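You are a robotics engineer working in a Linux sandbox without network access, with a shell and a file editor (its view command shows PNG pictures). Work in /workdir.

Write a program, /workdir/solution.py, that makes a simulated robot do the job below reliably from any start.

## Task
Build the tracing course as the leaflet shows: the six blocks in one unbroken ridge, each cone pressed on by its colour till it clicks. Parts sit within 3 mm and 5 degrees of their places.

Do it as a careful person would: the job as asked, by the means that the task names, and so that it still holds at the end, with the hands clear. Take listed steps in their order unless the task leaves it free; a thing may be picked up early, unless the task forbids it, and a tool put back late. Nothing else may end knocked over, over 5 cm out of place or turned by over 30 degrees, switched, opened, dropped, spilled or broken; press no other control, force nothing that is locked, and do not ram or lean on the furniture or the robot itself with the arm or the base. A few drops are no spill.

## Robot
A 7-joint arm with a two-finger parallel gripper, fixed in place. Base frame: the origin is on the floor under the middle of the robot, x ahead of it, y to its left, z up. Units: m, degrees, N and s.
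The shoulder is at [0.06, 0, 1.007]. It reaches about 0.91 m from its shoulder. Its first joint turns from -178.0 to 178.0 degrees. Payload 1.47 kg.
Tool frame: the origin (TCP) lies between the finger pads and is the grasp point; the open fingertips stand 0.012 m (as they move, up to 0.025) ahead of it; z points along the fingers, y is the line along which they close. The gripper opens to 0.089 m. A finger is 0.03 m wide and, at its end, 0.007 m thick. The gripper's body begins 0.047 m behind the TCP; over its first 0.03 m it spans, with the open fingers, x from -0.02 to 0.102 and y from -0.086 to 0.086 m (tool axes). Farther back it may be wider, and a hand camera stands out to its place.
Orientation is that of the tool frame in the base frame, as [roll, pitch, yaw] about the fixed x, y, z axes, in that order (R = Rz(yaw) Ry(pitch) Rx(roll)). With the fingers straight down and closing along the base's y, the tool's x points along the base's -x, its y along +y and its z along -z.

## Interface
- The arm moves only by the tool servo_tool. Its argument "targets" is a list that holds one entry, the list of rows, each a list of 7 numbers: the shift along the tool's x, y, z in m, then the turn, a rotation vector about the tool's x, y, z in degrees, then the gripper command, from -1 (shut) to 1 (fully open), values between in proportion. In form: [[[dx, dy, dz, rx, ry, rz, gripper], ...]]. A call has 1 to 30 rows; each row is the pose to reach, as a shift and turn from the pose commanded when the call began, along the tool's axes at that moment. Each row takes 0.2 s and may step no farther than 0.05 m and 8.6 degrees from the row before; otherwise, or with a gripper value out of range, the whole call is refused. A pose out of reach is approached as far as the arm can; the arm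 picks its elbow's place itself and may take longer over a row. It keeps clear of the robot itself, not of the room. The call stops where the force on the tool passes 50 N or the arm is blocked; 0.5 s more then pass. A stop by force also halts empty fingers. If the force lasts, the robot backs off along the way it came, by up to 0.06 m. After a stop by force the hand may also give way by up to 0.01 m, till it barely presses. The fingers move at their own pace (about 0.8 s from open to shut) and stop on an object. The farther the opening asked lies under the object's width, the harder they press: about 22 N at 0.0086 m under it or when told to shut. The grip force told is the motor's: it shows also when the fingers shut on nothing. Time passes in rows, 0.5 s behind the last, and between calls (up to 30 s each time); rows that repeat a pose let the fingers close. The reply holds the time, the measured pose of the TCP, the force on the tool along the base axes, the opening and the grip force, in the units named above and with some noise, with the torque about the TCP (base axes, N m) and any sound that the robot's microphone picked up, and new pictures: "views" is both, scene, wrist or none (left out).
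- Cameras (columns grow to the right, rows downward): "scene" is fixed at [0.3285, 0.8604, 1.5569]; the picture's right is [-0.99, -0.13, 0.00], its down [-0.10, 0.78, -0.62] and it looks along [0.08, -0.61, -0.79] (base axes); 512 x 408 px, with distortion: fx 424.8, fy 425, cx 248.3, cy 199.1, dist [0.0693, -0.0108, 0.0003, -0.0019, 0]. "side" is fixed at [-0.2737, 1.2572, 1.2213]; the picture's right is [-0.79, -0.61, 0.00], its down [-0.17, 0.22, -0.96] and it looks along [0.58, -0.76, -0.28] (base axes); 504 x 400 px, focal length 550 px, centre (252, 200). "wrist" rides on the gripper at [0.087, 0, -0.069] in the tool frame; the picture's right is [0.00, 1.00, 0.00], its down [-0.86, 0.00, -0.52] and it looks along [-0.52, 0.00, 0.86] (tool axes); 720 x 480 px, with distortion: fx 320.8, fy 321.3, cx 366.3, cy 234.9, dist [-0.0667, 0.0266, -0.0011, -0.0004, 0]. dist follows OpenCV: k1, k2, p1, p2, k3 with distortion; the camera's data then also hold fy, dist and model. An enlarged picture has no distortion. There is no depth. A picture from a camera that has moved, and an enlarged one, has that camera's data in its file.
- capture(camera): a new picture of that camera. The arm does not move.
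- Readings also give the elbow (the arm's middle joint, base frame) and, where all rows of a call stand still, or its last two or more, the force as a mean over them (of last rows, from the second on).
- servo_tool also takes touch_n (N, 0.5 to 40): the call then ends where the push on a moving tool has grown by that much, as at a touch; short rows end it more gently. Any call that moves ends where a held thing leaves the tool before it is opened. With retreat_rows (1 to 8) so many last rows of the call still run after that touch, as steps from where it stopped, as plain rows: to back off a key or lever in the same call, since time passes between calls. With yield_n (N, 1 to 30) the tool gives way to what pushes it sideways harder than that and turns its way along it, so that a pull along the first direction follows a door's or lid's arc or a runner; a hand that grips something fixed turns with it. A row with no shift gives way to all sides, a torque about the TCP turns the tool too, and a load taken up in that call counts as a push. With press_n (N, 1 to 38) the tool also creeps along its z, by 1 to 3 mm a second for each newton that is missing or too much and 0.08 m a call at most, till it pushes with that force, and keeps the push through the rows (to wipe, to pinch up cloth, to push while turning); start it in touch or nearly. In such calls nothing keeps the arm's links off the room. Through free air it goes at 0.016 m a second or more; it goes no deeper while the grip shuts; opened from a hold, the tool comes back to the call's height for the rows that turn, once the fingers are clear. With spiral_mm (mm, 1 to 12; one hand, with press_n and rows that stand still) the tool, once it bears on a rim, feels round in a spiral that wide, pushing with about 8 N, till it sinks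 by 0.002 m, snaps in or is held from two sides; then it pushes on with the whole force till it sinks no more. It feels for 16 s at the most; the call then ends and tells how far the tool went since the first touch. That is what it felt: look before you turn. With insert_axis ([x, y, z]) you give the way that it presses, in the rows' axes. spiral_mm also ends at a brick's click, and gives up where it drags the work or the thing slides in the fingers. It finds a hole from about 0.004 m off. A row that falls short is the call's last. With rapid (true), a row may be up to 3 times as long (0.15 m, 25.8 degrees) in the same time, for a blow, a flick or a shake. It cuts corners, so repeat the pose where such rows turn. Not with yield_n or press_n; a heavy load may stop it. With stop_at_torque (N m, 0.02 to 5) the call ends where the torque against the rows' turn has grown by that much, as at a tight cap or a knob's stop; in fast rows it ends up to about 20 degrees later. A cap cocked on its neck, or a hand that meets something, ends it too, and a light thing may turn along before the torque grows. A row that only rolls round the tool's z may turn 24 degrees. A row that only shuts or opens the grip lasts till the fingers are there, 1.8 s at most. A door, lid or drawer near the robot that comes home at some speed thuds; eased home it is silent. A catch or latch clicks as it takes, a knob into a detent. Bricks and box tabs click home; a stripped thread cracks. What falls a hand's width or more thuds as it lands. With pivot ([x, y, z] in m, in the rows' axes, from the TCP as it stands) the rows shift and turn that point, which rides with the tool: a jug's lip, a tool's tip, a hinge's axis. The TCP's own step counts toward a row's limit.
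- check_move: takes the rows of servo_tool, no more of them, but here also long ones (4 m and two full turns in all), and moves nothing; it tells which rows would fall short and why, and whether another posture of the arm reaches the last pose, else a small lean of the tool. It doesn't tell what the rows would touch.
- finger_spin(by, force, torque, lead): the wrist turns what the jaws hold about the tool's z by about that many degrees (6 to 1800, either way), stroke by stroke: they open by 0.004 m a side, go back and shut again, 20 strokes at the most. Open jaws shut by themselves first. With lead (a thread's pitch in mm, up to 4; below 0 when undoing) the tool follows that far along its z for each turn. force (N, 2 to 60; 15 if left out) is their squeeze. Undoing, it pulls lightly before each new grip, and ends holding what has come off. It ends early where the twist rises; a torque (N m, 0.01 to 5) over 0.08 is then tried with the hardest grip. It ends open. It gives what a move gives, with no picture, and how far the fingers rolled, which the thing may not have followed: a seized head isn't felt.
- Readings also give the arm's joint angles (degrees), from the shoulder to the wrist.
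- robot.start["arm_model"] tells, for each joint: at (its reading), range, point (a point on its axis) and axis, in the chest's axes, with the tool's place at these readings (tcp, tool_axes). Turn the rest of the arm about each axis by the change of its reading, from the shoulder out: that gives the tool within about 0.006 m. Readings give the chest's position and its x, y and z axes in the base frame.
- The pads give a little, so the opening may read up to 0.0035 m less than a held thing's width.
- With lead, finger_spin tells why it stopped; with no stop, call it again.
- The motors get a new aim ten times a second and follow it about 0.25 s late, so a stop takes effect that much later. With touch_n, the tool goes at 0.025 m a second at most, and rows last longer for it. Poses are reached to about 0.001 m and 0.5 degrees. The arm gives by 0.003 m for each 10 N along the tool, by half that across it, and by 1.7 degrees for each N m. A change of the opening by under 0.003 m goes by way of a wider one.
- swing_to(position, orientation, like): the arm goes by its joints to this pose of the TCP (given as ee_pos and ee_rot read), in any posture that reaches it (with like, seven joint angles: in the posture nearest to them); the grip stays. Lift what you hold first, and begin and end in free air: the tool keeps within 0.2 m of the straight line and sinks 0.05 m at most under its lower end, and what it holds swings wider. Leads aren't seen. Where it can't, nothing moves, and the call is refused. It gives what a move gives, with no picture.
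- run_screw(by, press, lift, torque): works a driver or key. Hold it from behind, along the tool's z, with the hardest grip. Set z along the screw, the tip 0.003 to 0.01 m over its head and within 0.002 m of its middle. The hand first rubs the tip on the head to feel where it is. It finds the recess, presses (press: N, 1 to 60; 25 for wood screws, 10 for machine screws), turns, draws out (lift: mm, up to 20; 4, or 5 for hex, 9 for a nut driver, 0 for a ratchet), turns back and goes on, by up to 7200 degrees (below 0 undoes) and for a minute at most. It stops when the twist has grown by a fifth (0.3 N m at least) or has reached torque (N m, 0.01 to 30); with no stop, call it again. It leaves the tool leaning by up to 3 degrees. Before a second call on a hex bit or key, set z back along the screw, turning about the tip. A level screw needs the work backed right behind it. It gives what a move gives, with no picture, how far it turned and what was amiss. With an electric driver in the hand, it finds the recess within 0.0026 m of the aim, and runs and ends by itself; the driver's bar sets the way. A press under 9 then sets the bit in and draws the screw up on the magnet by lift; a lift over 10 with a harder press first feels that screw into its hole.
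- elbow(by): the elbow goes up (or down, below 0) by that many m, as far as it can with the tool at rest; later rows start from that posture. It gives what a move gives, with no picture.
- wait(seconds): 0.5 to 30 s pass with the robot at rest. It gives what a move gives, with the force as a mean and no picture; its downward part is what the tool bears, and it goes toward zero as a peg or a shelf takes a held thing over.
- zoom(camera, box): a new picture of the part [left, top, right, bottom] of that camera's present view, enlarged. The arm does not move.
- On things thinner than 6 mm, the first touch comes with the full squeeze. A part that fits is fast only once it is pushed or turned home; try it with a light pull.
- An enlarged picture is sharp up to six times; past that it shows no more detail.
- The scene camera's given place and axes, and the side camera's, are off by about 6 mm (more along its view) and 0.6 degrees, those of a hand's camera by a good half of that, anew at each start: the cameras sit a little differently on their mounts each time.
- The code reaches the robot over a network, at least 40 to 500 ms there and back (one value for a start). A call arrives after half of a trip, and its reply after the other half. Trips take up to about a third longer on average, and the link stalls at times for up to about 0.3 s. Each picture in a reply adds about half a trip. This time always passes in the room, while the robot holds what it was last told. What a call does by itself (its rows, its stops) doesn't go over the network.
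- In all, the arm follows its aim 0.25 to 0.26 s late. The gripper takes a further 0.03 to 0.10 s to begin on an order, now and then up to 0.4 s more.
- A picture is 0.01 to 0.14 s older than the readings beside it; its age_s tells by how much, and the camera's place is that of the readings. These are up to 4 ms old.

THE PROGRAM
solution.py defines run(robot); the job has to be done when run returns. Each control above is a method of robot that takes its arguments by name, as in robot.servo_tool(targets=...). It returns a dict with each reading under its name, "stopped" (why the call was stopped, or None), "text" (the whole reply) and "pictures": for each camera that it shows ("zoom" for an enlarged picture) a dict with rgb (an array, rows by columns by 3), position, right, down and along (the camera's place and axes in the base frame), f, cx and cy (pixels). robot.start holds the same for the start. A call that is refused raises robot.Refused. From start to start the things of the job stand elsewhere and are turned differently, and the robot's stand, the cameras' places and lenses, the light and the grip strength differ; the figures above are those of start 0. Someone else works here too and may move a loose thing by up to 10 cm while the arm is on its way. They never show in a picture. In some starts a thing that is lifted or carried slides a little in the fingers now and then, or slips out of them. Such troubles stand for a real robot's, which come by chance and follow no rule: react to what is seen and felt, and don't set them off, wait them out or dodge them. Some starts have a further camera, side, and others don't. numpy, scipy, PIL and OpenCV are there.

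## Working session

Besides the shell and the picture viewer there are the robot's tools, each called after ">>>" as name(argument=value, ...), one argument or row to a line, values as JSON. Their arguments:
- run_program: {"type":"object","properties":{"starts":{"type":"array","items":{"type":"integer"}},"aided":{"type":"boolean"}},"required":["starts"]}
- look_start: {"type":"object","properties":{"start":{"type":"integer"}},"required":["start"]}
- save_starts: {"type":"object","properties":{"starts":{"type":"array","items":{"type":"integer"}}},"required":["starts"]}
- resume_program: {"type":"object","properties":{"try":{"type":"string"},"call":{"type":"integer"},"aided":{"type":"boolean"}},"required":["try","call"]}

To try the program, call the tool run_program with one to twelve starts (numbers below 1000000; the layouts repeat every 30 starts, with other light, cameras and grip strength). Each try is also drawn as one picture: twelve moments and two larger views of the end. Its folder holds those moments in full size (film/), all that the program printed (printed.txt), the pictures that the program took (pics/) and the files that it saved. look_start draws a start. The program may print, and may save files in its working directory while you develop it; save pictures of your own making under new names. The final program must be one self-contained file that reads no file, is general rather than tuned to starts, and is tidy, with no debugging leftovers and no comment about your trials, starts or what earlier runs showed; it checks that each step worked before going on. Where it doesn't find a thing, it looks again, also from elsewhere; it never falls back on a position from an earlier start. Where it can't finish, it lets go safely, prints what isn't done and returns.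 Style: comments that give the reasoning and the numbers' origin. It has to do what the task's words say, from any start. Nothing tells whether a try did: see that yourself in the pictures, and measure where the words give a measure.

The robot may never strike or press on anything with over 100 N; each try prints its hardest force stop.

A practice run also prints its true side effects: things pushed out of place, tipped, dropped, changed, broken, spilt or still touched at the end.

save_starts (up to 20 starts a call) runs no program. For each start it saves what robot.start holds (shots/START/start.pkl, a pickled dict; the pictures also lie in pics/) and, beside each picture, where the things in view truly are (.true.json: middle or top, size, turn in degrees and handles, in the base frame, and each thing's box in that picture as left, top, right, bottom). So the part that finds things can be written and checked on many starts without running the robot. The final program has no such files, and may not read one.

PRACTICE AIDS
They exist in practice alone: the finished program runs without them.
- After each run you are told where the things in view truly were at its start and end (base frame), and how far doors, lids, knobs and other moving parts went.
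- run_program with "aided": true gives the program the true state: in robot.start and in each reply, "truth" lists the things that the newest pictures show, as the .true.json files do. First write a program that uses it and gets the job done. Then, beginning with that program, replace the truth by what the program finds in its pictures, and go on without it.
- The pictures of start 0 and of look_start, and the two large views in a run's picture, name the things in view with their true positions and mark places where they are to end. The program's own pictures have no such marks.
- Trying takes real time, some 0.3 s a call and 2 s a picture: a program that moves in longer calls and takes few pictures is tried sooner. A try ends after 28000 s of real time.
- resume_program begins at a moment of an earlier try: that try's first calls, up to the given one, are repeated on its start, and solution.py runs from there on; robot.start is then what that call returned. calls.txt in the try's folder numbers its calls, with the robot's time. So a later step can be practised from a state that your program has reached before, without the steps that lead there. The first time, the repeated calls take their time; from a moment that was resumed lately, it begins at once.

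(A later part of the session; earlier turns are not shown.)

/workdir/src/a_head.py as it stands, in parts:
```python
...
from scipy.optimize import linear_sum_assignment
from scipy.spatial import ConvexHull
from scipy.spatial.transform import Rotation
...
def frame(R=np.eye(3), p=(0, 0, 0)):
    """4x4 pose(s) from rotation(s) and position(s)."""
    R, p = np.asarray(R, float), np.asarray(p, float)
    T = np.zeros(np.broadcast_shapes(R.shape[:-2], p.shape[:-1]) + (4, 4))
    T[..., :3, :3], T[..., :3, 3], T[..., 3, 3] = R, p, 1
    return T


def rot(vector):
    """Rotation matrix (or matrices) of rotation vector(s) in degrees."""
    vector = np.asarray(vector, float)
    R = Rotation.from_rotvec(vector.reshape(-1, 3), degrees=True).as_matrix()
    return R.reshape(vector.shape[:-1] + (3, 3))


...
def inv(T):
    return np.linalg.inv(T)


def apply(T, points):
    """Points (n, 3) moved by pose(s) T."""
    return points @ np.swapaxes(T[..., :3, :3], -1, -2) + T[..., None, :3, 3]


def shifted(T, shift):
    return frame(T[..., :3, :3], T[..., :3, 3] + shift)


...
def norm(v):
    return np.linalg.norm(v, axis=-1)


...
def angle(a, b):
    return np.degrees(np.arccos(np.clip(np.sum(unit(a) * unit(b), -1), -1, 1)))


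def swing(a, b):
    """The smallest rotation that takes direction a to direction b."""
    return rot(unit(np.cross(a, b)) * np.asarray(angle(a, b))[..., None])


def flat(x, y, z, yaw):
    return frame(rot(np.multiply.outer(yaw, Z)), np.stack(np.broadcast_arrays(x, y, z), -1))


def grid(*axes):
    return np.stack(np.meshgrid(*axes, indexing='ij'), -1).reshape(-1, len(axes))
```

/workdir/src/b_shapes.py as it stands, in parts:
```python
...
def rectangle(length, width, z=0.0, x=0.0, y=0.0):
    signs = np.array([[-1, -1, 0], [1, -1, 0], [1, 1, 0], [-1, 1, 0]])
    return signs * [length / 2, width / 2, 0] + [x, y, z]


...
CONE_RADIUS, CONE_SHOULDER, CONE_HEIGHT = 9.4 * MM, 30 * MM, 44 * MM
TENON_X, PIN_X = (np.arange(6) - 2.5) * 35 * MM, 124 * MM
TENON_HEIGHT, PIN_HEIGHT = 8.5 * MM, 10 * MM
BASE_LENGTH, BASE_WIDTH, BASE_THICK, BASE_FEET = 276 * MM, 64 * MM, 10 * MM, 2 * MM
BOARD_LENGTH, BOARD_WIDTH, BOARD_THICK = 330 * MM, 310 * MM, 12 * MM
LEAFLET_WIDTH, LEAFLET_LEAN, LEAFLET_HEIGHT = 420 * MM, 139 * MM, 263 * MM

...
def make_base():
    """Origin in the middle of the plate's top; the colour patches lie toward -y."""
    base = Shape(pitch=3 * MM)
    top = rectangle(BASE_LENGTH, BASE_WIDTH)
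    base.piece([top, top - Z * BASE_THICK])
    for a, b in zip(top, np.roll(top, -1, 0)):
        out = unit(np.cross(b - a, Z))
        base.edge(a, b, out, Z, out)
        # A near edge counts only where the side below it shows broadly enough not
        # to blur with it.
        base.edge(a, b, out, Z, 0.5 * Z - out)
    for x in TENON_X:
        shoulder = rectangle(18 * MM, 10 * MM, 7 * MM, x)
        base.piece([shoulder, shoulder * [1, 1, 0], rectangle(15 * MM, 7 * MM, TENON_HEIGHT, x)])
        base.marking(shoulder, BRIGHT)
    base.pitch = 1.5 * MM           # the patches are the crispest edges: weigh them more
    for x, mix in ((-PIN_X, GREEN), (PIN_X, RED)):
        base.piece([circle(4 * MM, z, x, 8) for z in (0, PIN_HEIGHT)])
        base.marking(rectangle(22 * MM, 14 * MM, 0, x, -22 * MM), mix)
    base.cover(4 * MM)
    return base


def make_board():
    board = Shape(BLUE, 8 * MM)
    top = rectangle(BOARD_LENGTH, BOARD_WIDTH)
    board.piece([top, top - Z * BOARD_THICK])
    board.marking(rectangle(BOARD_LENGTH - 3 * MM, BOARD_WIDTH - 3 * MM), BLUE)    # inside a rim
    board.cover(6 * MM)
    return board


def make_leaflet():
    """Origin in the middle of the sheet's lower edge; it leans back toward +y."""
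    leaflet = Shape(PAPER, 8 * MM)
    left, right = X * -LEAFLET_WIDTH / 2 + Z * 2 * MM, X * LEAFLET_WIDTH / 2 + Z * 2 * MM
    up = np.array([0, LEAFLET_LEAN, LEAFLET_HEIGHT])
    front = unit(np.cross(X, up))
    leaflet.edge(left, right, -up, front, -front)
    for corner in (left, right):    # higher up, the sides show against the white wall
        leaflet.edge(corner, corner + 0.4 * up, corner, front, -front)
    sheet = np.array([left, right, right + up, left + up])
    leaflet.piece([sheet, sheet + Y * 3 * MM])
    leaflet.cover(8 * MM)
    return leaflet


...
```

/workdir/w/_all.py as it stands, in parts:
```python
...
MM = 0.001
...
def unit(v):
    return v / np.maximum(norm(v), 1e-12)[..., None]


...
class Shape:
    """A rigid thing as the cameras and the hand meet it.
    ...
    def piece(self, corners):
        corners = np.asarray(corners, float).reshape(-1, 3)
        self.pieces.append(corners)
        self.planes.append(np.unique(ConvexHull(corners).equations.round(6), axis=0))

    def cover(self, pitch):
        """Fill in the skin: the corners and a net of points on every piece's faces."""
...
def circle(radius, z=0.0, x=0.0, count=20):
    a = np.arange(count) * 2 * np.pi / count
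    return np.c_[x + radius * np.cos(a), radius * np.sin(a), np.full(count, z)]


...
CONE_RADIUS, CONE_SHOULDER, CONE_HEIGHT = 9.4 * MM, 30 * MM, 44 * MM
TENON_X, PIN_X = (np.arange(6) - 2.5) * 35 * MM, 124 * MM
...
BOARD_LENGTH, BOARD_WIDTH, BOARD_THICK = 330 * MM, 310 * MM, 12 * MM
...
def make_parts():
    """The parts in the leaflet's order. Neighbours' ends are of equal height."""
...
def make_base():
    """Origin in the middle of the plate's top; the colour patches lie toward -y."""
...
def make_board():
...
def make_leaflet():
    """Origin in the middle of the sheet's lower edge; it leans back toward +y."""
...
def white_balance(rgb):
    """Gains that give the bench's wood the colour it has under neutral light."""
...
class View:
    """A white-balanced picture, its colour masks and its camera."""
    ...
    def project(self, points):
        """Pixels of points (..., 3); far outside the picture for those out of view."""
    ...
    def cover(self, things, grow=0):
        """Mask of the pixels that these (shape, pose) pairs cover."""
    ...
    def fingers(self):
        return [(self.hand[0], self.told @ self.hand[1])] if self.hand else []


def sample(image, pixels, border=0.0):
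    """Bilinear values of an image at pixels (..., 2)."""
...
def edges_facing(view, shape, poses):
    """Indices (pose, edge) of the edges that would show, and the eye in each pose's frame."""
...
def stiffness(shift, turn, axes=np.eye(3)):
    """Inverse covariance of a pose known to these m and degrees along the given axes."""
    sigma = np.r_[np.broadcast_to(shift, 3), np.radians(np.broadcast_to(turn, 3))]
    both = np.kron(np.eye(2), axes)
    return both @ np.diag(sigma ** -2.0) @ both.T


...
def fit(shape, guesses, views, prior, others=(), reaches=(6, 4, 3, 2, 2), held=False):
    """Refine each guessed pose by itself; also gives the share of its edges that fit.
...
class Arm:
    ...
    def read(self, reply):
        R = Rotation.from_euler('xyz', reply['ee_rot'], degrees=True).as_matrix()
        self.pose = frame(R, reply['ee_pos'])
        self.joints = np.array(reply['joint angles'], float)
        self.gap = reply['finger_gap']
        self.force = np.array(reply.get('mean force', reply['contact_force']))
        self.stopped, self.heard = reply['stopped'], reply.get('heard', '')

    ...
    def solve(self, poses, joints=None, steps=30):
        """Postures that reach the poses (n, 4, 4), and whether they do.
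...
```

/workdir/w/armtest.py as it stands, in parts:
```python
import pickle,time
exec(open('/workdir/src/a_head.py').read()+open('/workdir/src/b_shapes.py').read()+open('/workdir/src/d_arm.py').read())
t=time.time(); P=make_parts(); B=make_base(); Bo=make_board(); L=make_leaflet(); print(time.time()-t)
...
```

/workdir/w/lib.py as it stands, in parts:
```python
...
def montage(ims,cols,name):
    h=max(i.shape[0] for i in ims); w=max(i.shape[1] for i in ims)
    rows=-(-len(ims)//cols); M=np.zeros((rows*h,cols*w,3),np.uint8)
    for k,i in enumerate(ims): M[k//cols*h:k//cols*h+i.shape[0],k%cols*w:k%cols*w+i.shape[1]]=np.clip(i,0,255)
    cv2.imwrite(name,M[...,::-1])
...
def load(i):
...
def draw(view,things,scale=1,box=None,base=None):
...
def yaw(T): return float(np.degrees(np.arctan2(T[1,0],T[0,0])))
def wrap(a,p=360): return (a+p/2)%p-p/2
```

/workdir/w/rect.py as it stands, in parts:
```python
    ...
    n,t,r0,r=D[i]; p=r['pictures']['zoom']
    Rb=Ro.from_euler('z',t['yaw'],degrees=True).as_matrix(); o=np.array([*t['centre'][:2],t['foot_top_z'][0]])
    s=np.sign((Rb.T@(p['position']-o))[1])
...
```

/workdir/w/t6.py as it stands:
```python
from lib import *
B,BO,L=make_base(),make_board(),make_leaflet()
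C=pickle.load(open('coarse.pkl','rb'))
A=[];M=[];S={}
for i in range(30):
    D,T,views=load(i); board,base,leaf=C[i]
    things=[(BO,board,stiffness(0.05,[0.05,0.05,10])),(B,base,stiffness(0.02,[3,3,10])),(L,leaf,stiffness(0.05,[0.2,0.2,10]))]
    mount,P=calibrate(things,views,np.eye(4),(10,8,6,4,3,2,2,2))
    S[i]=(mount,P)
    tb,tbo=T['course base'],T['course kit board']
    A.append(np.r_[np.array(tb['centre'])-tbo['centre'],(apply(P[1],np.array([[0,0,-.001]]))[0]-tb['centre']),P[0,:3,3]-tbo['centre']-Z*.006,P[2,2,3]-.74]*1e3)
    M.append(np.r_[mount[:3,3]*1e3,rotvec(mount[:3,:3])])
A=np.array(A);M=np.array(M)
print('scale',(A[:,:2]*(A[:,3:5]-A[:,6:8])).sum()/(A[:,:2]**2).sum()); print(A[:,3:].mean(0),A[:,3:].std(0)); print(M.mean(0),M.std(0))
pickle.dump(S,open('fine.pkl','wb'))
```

View /workdir/w/m.png

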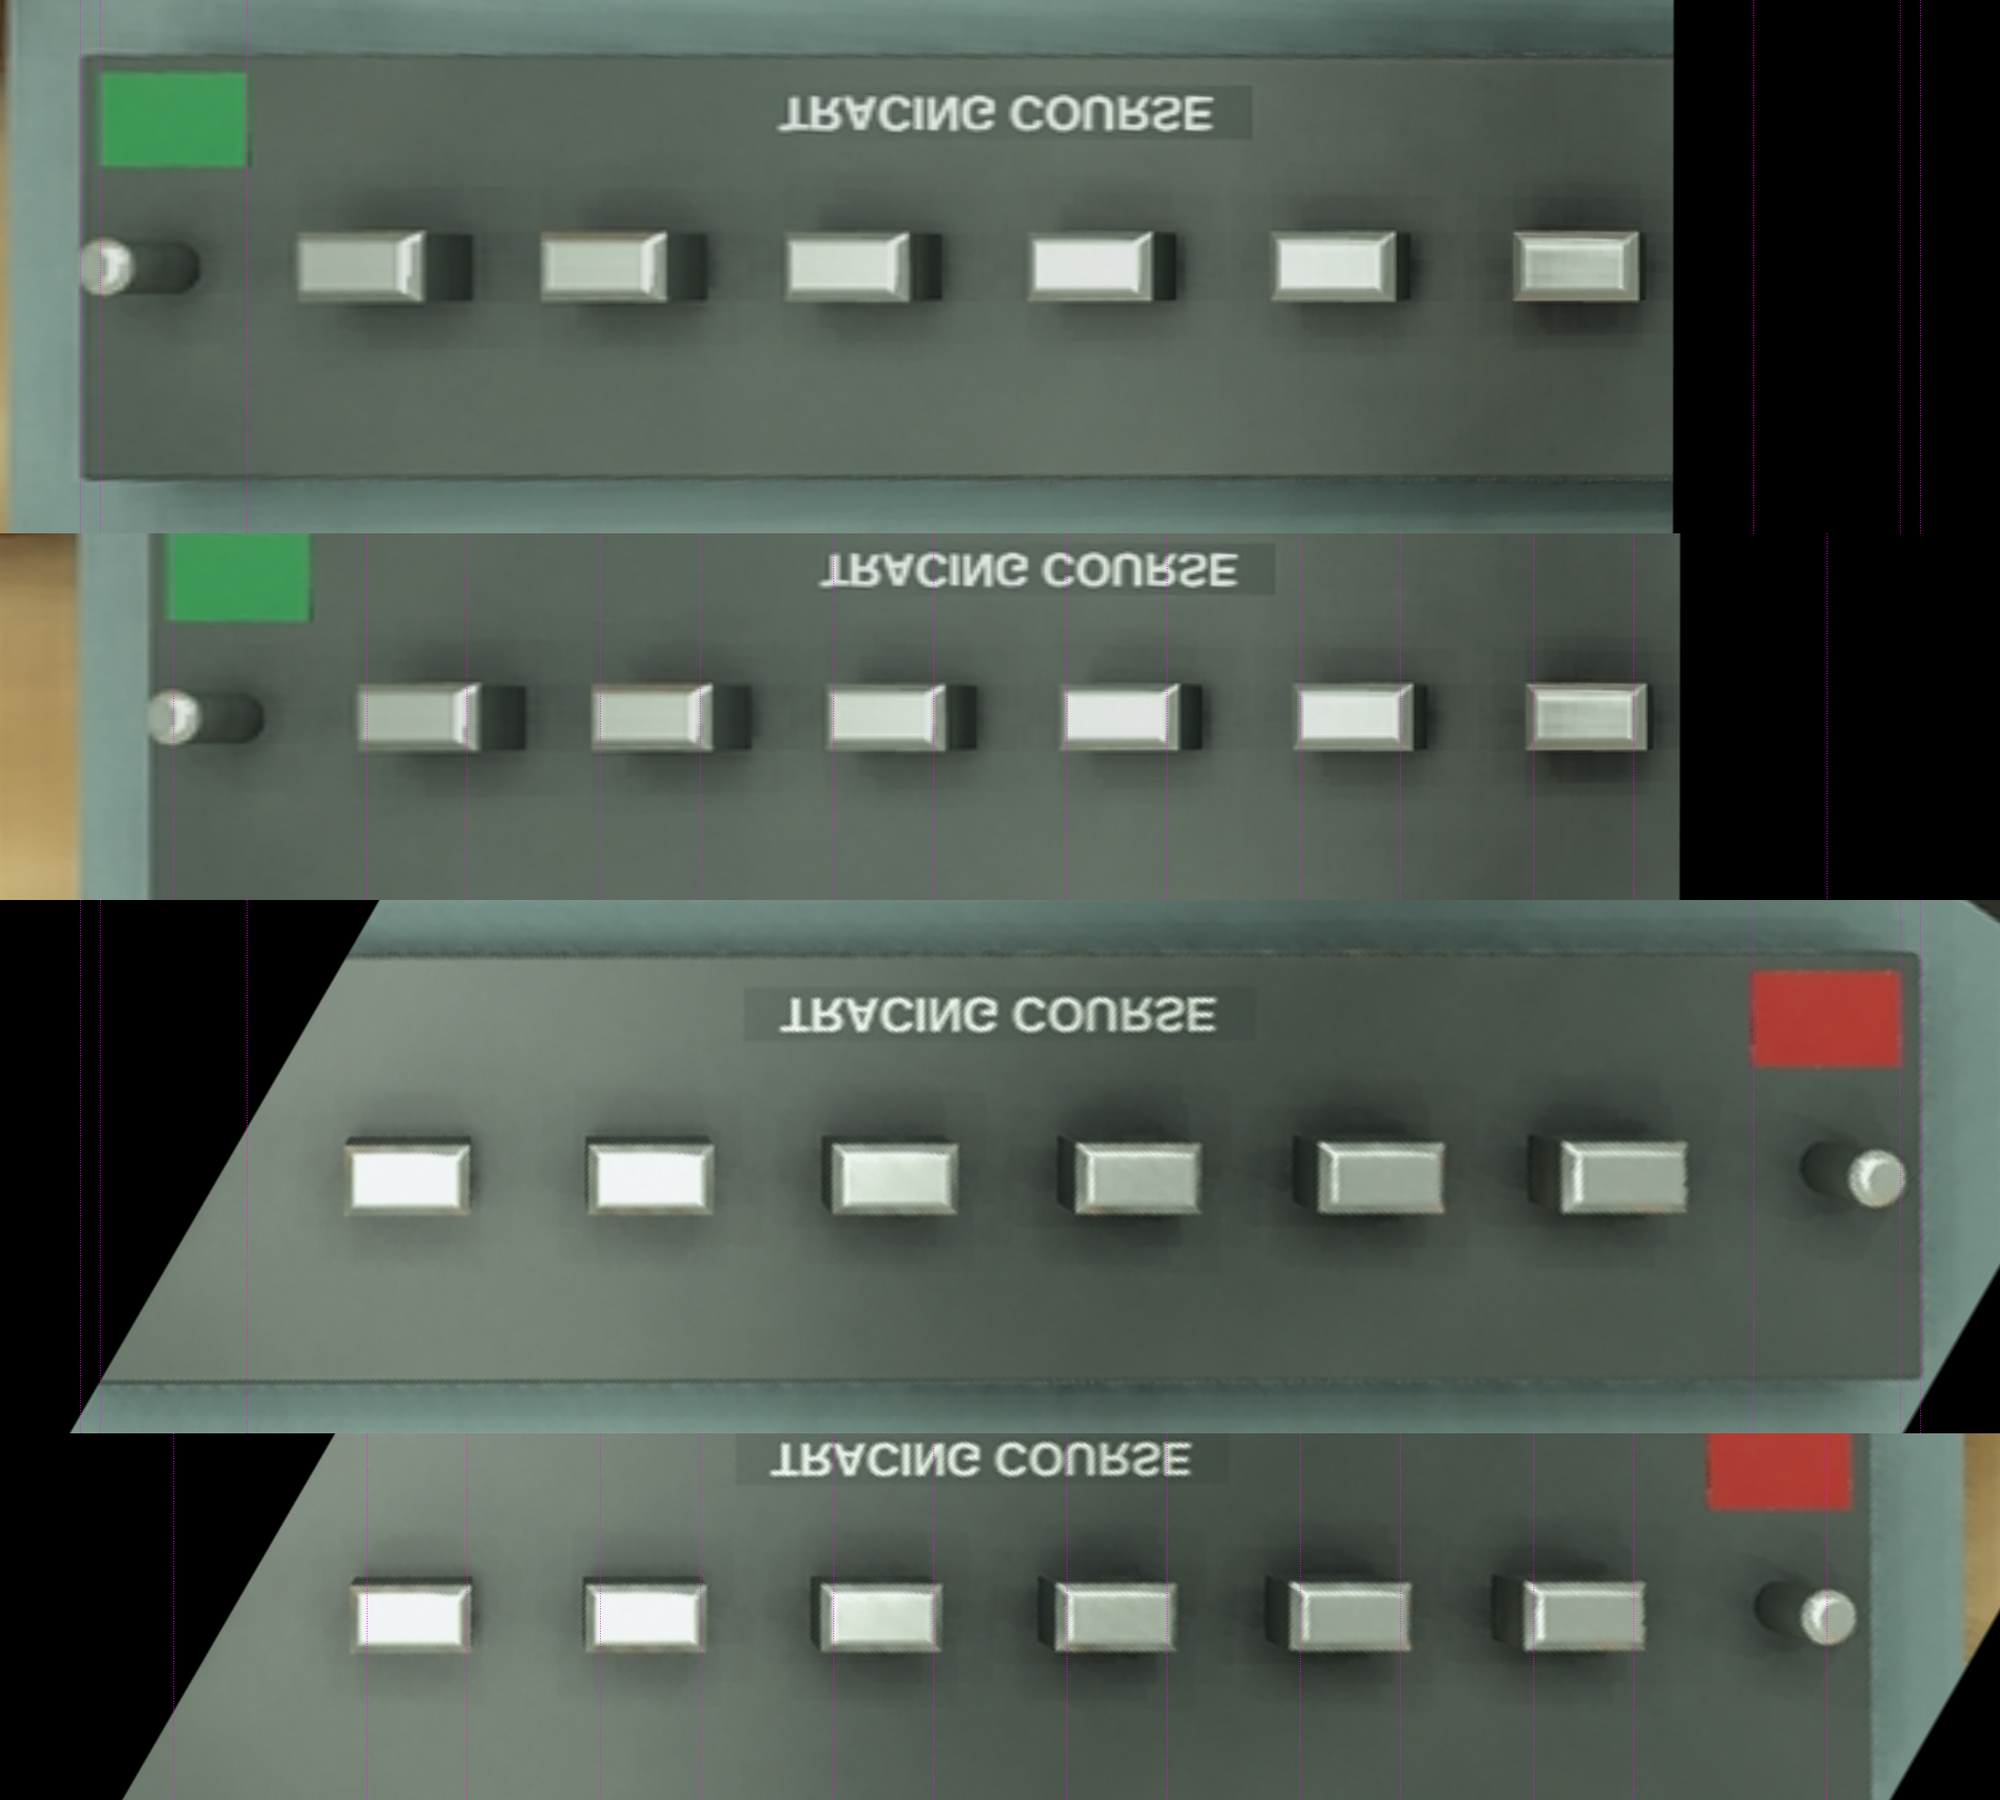

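```bash
cd /workdir && python3 - <<'EOF'
s=open('src/b_shapes.py').read()
s=s.replace("* 35 * MM, 124 * MM","* 35 * MM, 123 * MM").replace("TENON_HEIGHT, PIN_HEIGHT = 8.5 * MM, 10 * MM","TENON_HEIGHT = 9 * MM           # the pins' too")
s=s.replace("(0, PIN_HEIGHT)","(0, TENON_HEIGHT)")
s=s.replace("BOARD_LENGTH - 3 * MM, BOARD_WIDTH - 3 * MM","BOARD_LENGTH - 4 * MM, BOARD_WIDTH - 4 * MM")
s=s.replace("""    for a, b in zip(top, np.roll(top, -1, 0)):
        out = unit(np.cross(b - a, Z))""","""    rim = rectangle(BASE_LENGTH - 0.6 * MM, BASE_WIDTH - 0.6 * MM)      # its edges are rounded
    for a, b in zip(rim, np.roll(rim, -1, 0)):
        out = unit(np.cross(b - a, Z))""")
s=s.replace("rectangle(18 * MM, 10 * MM, 7 * MM, x)","rectangle(18 * MM, 10 * MM, 7.3 * MM, x)")
s=s.replace("X * -LEAFLET_WIDTH / 2 + Z * 2 * MM, X * LEAFLET_WIDTH / 2 + Z * 2 * MM","np.outer([-1, 1], X * LEAFLET_WIDTH / 2) + Z * 5 * MM")
s=s.replace("139 * MM, 263 * MM","139 * MM, 260 * MM")
open('src/b_shapes.py','w').write(s)
EOF
cd w && python3 t5.py; python3 t6.py
```

```text
('board', 'all', 'x', 'near') 972 px 0.08 +- 0.14 mm 0.08
('board', 'all', 'x', 'far') 3492 px 0.01 +- 0.14 mm 0.02
('board', 'all', 'y', 'near') 1067 px 0.17 +- 0.15 mm 0.18
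('board', 'all', 'y', 'far') 3860 px 0.06 +- 0.17 mm 0.08
('base', 'far', 'x', 'near') 1820 px -0.02 +- 0.28 mm -0.03
('base', 'far', 'y', 'near') 6405 px -0.07 +- 0.55 mm -0.10
('base', 'near', 'x', 'near') 50 px 0.22 +- 0.25 mm 0.29
('base', 'near', 'y', 'near') 498 px 0.15 +- 0.14 mm 0.19
('base', 'tenon', 'x', 'near') 1078 px -0.64 +- 0.38 mm -0.81
('base', 'tenon', 'x', 'far') 1156 px -0.56 +- 0.41 mm -0.71
('base', 'tenon', 'y', 'near') 2112 px -0.42 +- 0.34 mm -0.56
('base', 'tenon', 'y', 'far') 2361 px -0.35 +- 0.40 mm -0.47
('base', 'green', 'x', 'near') 516 px 0.04 +- 0.15 mm 0.05
('base', 'green', 'x', 'far') 543 px -0.02 +- 0.28 mm -0.03
('base', 'green', 'y', 'near') 878 px 0.00 +- 0.22 mm 0.00
('base', 'green', 'y', 'far') 868 px -0.06 +- 0.30 mm -0.08
('base', 'red', 'x', 'near') 476 px 0.09 +- 0.15 mm 0.12
('base', 'red', 'x', 'far') 530 px 0.02 +- 0.14 mm 0.03
('base', 'red', 'y', 'near') 824 px -0.01 +- 0.17 mm -0.02
('base', 'red', 'y', 'far') 867 px 0.09 +- 0.16 mm 0.12
('leaf', 'all', 'x', 'near') 238 px -0.13 +- 0.16 mm -0.11
('leaf', 'all', 'x', 'far') 1454 px -0.12 +- 0.20 mm -0.17
('leaf', 'all', 'y', 'far') 3479 px -0.01 +- 0.13 mm -0.01
scale 0.0003694212982936164
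[-0.0903  0.1315  0.0303  0.0493  0.0589  0.6787  0.1754] [0.5804 0.6768 0.717  0.6676 0.7121 0.6703 0.818 ]
[-0.5437 -0.2062 -0.1654 -0.0741  0.023  -0.0298] [2.0672 1.9027 4.3117 0.1968 0.2795 0.2852]
```

```bash
cd /workdir && cat > src/c3_find.py <<'EOF'


# ---------------------------------------------------------------- finding the parts

def rests(part):
    """The ways the part can lie on a level surface at height 0, its centre over the origin."""
    if part.is_cone:
        downs = [-Z, X]
    else:
        downs = []
        hull = ConvexHull(part.corners)
        for plane, (a, b, c) in zip(hull.equations, part.corners[hull.simplices]):
            shares = np.linalg.solve(np.c_[b - a, c - a, plane[:3]], part.centre - a)[:2]
            stable = shares.min() > -0.03 and shares.sum() < 1.03
            if stable and all(angle(plane[:3], other) > 15 for other in downs):
                downs.append(plane[:3])
    turns = [rot(180 * X) if down @ Z > 0.999 else swing(down, -Z) for down in downs]
    return np.array([frame(R, -(R @ part.centre) * [1, 1, 0] - Z * (part.corners @ R[2]).min())
                     for R in turns])


def filled(mask):
    """A colour mask with the black line and the dark socket filled in."""
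    closed = cv2.morphologyEx(np.uint8(mask), cv2.MORPH_CLOSE, np.ones((5, 5), np.uint8))
    return ndimage.binary_fill_holes(closed)


def carve(views, colour, points, doubtful):
    """Those of the points that no picture shows in another colour, and two in this one.

    The hand and the doubtful (shape, pose) pairs, which bear that colour too, say nothing.
    """
    hits = np.zeros(len(points))
    for view in views:
        mask = filled(view.masks[colour])
        silent = view.cover(view.fingers(), 10) | (mask & view.cover(doubtful, 2))
        if colour != 'orange':      # a cone may be hidden behind a block
            silent |= filled(view.masks['orange'])
        vote = sample(np.where(silent, 0, np.where(mask, 1, -1)), view.project(points))
        points, hits = points[vote > -0.5], (hits + (vote > 0.5))[vote > -0.5]
    return points[hits >= 2]


def lumps(points, radius, count):
    """The middles of the densest clusters of points, seen from above."""
    middles = []
    while len(points) > 12 and len(middles) < count:
        tree = cKDTree(points[:, :2])
        middle = tree.data[tree.query_ball_point(tree.data, 0.8 * radius, return_length=True).argmax()]
        for _ in range(4):
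            middle = tree.data[norm(tree.data - middle) < 1.2 * radius].mean(0)
        middles.append(middle)
        points = points[norm(tree.data - middle) > 1.5 * radius]
    return middles


def outline_distance(view, colour):
    """For each pixel, how far off the outline of that colour is; nan where the hand is."""
    mask = np.uint8(filled(view.masks[colour]))
    distance = sum(cv2.distanceTransform(m, cv2.DIST_L2, 3) for m in (mask, 1 - mask))
    return np.where(view.cover(view.fingers(), 6), np.nan, distance).astype(np.float32)


def likely_poses(part, places, views, distances, count):
    """Of all ways to lie at these places, those whose outlines fall nearest to its colour's."""
    turns = flat(0, 0, 0, np.arange(0, 360, 12.0))
    poses = (turns[:, None] @ rests(part)).reshape(-1, 4, 4)
    if part.is_cone:                # standing, it is the same at every turn
        poses = np.concatenate([poses[:1], poses[1::2]])
    poses = np.concatenate([shifted(poses, place) for place in places])
    total, seen = np.zeros((2, len(poses)))
    for view, distance in zip(views, distances):
        which, edge, _ = edges_facing(view, part, poses)
        outer = part.edges[edge, 5].any(1)
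        which, points = which[outer], part.edges[edge[outer], 0]
        points = np.einsum('nab,nb->na', poses[which, :3, :3], points) + poses[which, :3, 3]
        miss = sample(distance, view.project(points), np.nan)
        known = np.isfinite(miss)
        total += np.bincount(which[known], np.minimum(miss[known], 5), len(poses))
        seen += np.bincount(which[known], minlength=len(poses))
    return poses[np.argsort((total + 25) / (seen + 5))[:count]]


LOOSE = stiffness(4 * MM, 8)        # lets a fit find a block that leans on the board's edge


def identify(parts, places, views, others):
    """Give each of the like-coloured parts the place and pose that it fits best.

    places: for each lump, the points on the surfaces under it. Returns for each part
    found its pose, its score, and its lead over the best other reading of that lump.
    """
    distances = [outline_distance(view, parts[0].colour) for view in views]
    readings = {}
    for (i, part), (j, spots) in itertools.product(enumerate(parts), enumerate(places)):
        guesses = likely_poses(part, spots, views, distances, 10)
        poses, _ = fit(part, guesses, views, LOOSE, others, (5, 3, 3))
        poses, scores = fit(part, poses, views, LOOSE, others, (3, 2, 2))
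        scores[norm(apply(poses, part.centre[None])[:, 0, :2] - spots[0][:2]) > 14 * MM] = 0
        readings[i, j] = poses[np.argsort(-scores)], -np.sort(-scores)
    table = np.array([[readings[i, j][1][0] for j in range(len(places))] for i in range(len(parts))])
    found = {}
    for i, j in zip(*linear_sum_assignment(table, maximize=True)):
        poses, scores = readings[i, j]
        rivals = [*np.delete(table[:, j], i), *scores[apart(parts[i], poses, poses[0]) > 6 * MM], 0]
        found[parts[i]] = poses[0], scores[0], scores[0] - max(rivals)
    return found


def apart(part, poses, pose):
    """How far the farthest corner lies from where it would at the other pose."""
    points = Z * [[0], [CONE_HEIGHT]] if part.is_cone else part.corners
    return norm(apply(poses, points) - apply(pose, points)).max(-1)
EOF
sed -i 's/^from scipy.spatial import ConvexHull/from scipy.spatial import ConvexHull, cKDTree/' src/a_head.py
cd w && cat > t8.py <<'EOF'
from lib import *
B,BO,L=make_base(),make_board(),make_leaflet(); parts=make_parts()
F=pickle.load(open('fine.pkl','rb'))
NAME={p.name:p.name for p in parts}; NAME['green cone']='start cone'; NAME['red cone']='finish cone'
patches=Shape()
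for x in (-PIN_X,PIN_X): patches.piece([rectangle(.024,.016,z,x,-.022) for z in (0,.001)])
ims=[];OUT={}
starts=list(map(int,sys.argv[1:])) or range(30)
for i in starts:
    D,T,views=load(i); mount,P=F[i]; t=time.time()
    for v in views: v.camera=v.told@mount
    bench=P[0,2,3]-BOARD_THICK
    ticks=np.arange(-.42,.42,.004)
    pts=grid(ticks,ticks,np.arange(.006,.05,.006))+[*P[0,:2,3],bench]
    res={}
    for col in ('orange','green','red'):
        vox=carve(views,col,pts,[(L,P[2]),(patches,P[1])])
        ps=[p for p in parts if p.colour==col]
        L_=lumps(vox,0.02,len(ps)+3)
        places=[]
        for m in L_:
            q=abs(apply(inv(P[0]),np.array([[*m,0]]))[0,:2])-[BOARD_LENGTH/2,BOARD_WIDTH/2]
            places.append([np.r_[m,bench+z] for z,ok in ((0,q.max()>-.005),(BOARD_THICK,q.max()<.005)) if ok])
        res.update(identify(ps,places,views,[]))
        print(col,len(vox),len(L_),end='; ')
    print('start',i,'t %.1f'%(time.time()-t))
    for p in parts:
        pose,sc,lead=res[p]; tt=T[NAME[p.name]]
        c=apply(pose,(p.corners.max(0)+p.corners.min(0))[None]/2)[0]
        e=(c-tt['centre'])*1e3; tl=angle(pose[:3,2],Z)
        bad=norm(e)>2.5 or abs(tl-tt['tilt'])>4 or (not p.is_cone and tt['tilt']<30 and abs(wrap(yaw(pose)-tt['yaw']))>4)
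        if bad or lead<0.1 or len(sys.argv)>1: print('   ','BAD' if bad else '   ',p.name,'sc %.2f lead %.2f'%(sc,lead),np.round(e,1),'yaw',round(wrap(yaw(pose)-tt['yaw'])),'tilt',round(float(tl)),tt['tilt'])
        if len(sys.argv)>1:
          for v in views:
            u=v.project(c); ims.append(draw(v,[(p,pose)],4,(u[0]-30,u[1]-30,u[0]+30,u[1]+30)))
    OUT[i]={p.name:res[p] for p in parts}
if ims: montage(ims,10,'m.png')
else: pickle.dump(OUT,open('parts.pkl','wb'))
EOF
python3 t8.py 2
```

```text
orange 1862 6; green 205 3; red 193 3; start 2 t 8.7
        ramp block sc 0.74 lead 0.13 [ 1.  -0.6  0.4] yaw 0 tilt 1 0
        arch block sc 0.75 lead 0.11 [ 0.4 -1.6 -0.5] yaw 0 tilt 1 0
        step block sc 0.70 lead 0.13 [ 1.1 -1.8 -0.2] yaw 1 tilt 1 0
        hollow block sc 0.71 lead 0.11 [ 0.7 -0.6  1. ] yaw 0 tilt 0 0
        peak block sc 0.72 lead 0.11 [ 0.8 -1.8 -0.3] yaw -1 tilt 1 0
    BAD wave block sc 0.63 lead -0.01 [ 0.4 -1.4  0.2] yaw -28 tilt 91 0
        green cone sc 0.61 lead 0.41 [ 0.7 -1.  -0.2] yaw -164 tilt 2 0
        red cone sc 0.80 lead 0.47 [ 1.7 -0.9 -0.3] yaw -50 tilt 1 0
```

View /workdir/w/m.png

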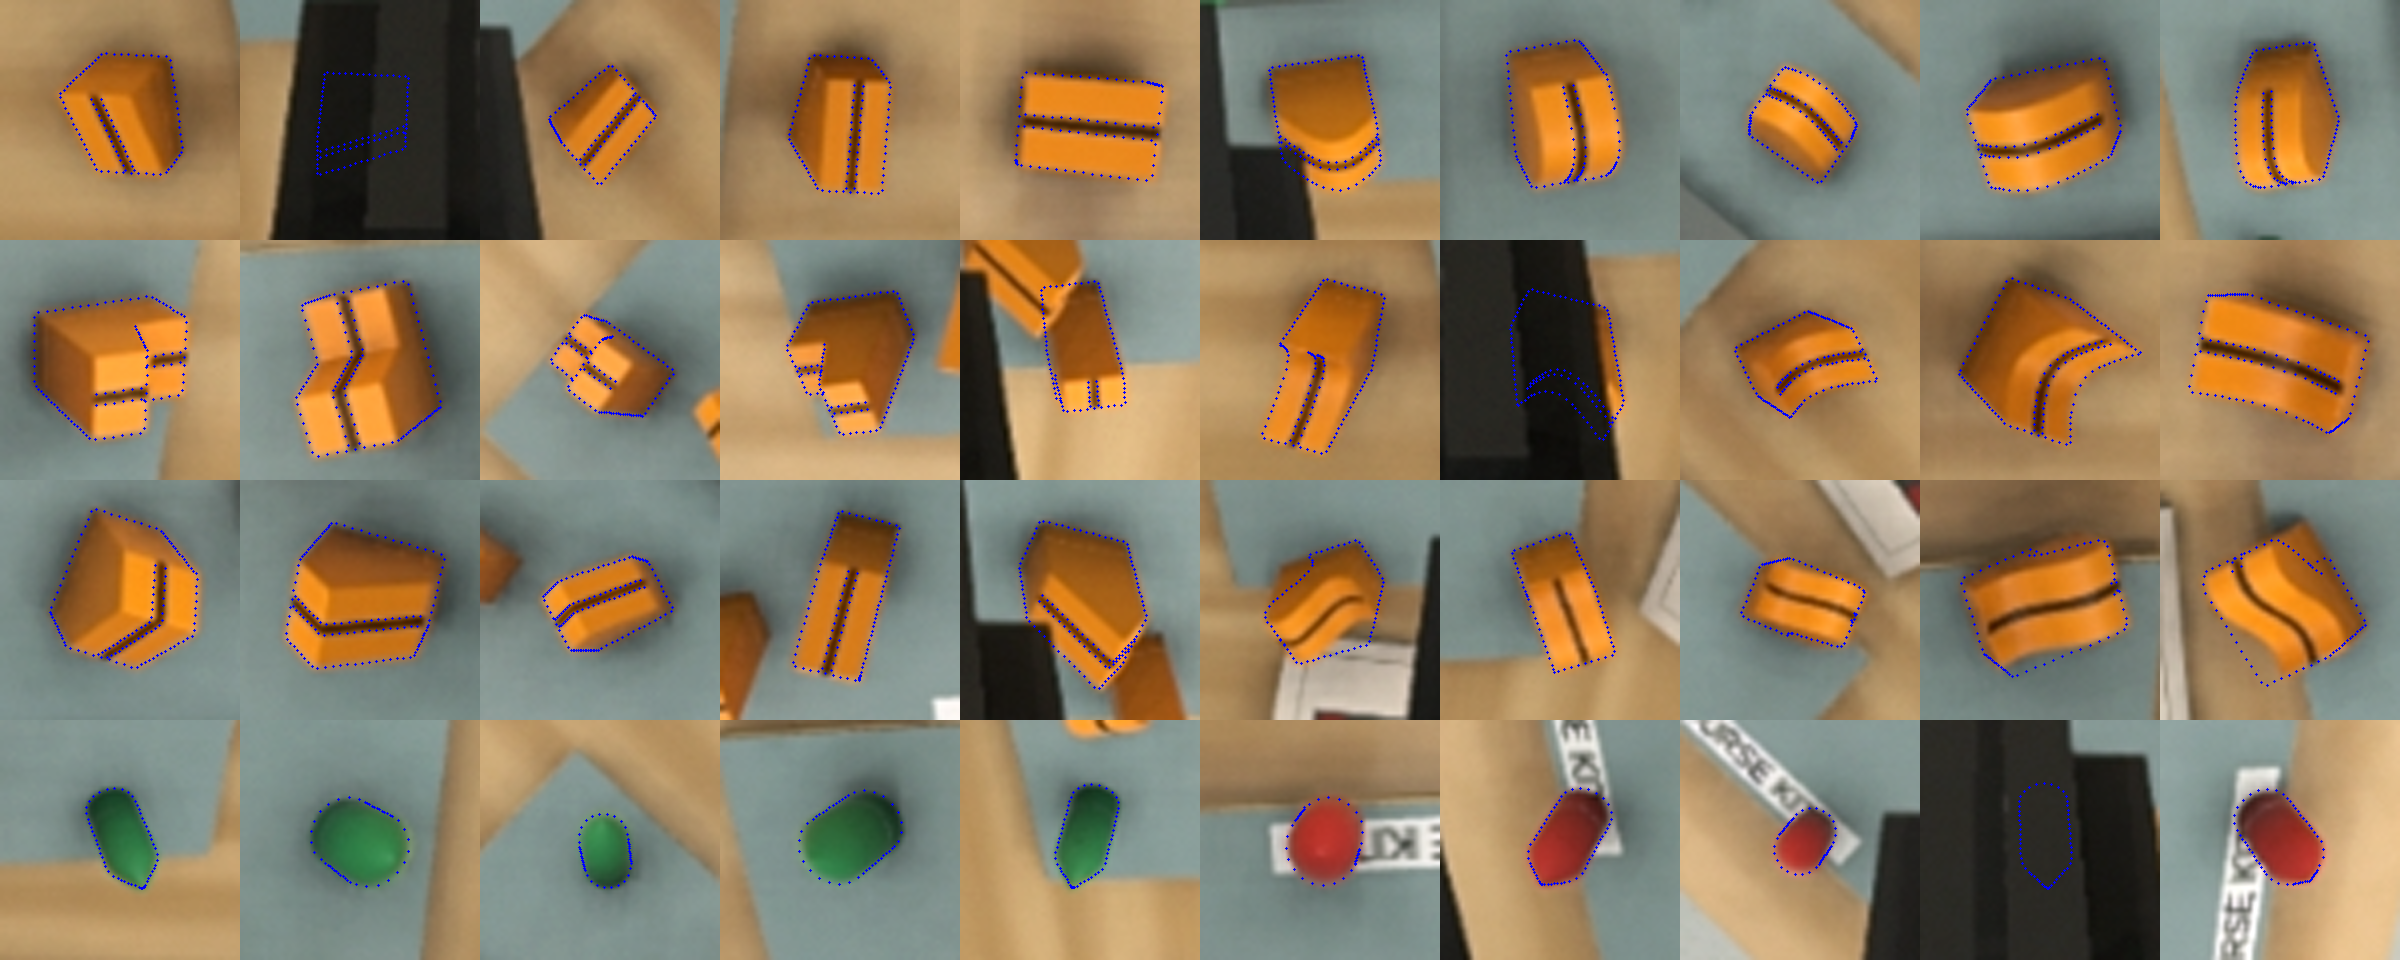

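```bash
cd /workdir/w && cat > t9.py <<'EOF'
from lib import *
import scipy.optimize as so
parts={p.name:p for p in make_parts()}; parts['start cone']=parts['green cone']; parts['finish cone']=parts['red cone']
D=pickle.load(open('/workdir/runs/006_start12/D.pkl','rb'))
mount,_=pickle.load(open('fine.pkl','rb'))[12]
D12,T,vs=load(12); gains=white_balance(D12[3]['pictures']['wrist']['rgb'])
ims=[]
for name,t,r,z in D:
    if name not in parts: continue
    p=parts[name]; v=View(z['pictures']['zoom'],gains); v.camera=v.told@mount
    pose=flat(t['centre'][0],t['centre'][1],t['foot_top_z'][0],t['yaw'])
    P,sc=fit(p,pose,[v],stiffness(0.003,[.2,.2,2]),reaches=(30,20,12,8,6,4,4,4))
    print(name,v.f,np.round((P[0,:3,3]-pose[:3,3])*1e3,1),sc)
    u=v.project(apply(P[0],p.centre[None]))[0]
    ims.append(draw(v,[(p,P[0])],1,(u[0]-200,u[1]-240,u[0]+200,u[1]+240)))
    for q in v.project(apply(P[0],p.edges[edges_facing(v,p,P)[1],0]))-u+[200,240]: cv2.circle(ims[-1],tuple(np.int32(np.round(q))),1,(0,0,255),-1)
montage(ims,5,'m.png')
EOF
python3 t9.py
```

```text
ramp block [1919.2 1919.2] [0.9 1.2 0.3] [0.6816]
ramp block [1919.2 1919.2] [1.  0.8 0.6] [0.6846]
ramp block [1919.2 1919.2] [ 1.3  0.8 -0.4] [0.687]
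arch block [1919.2 1919.2] [-0.1  0.8  0.9] [0.7572]
arch block [1919.2 1919.2] [0.3 1.3 0.1] [0.7438]
step block [1919.2 1919.2] [0.3 1.  0.7] [0.627]
step block [1919.2 1919.2] [ 1.   1.5 -0.4] [0.6517]
hollow block [1919.2 1919.2] [-0.1  1.1  0.7] [0.6494]
hollow block [1919.2 1919.2] [0.5 1.  1.4] [0.7669]
hollow block [1919.2 1919.2] [0.8 1.4 0.2] [0.6858]
peak block [1919.2 1919.2] [0.7 1.1 0.7] [0.7057]
peak block [1919.2 1919.2] [ 0.9  1.  -0.2] [0.774]
wave block [1919.2 1919.2] [0.1 0.1 0.8] [0.7293]
wave block [1919.2 1919.2] [0.2 0.4 0.8] [0.6751]
wave block [1919.2 1919.2] [-0.2  0.6  0.2] [0.6913]
start cone [1919.2 1919.2] [ 1.1  1.2 -0.1] [0.4254]
start cone [1919.2 1919.2] [-0.   0.8  0.3] [0.5511]
finish cone [1919.2 1919.2] [1.  1.1 0.3] [0.708]
finish cone [1919.2 1919.2] [0.5 1.1 0.8] [0.5908]
finish cone [1919.2 1919.2] [-0.1  0.7  0.5] [0.7273]
```

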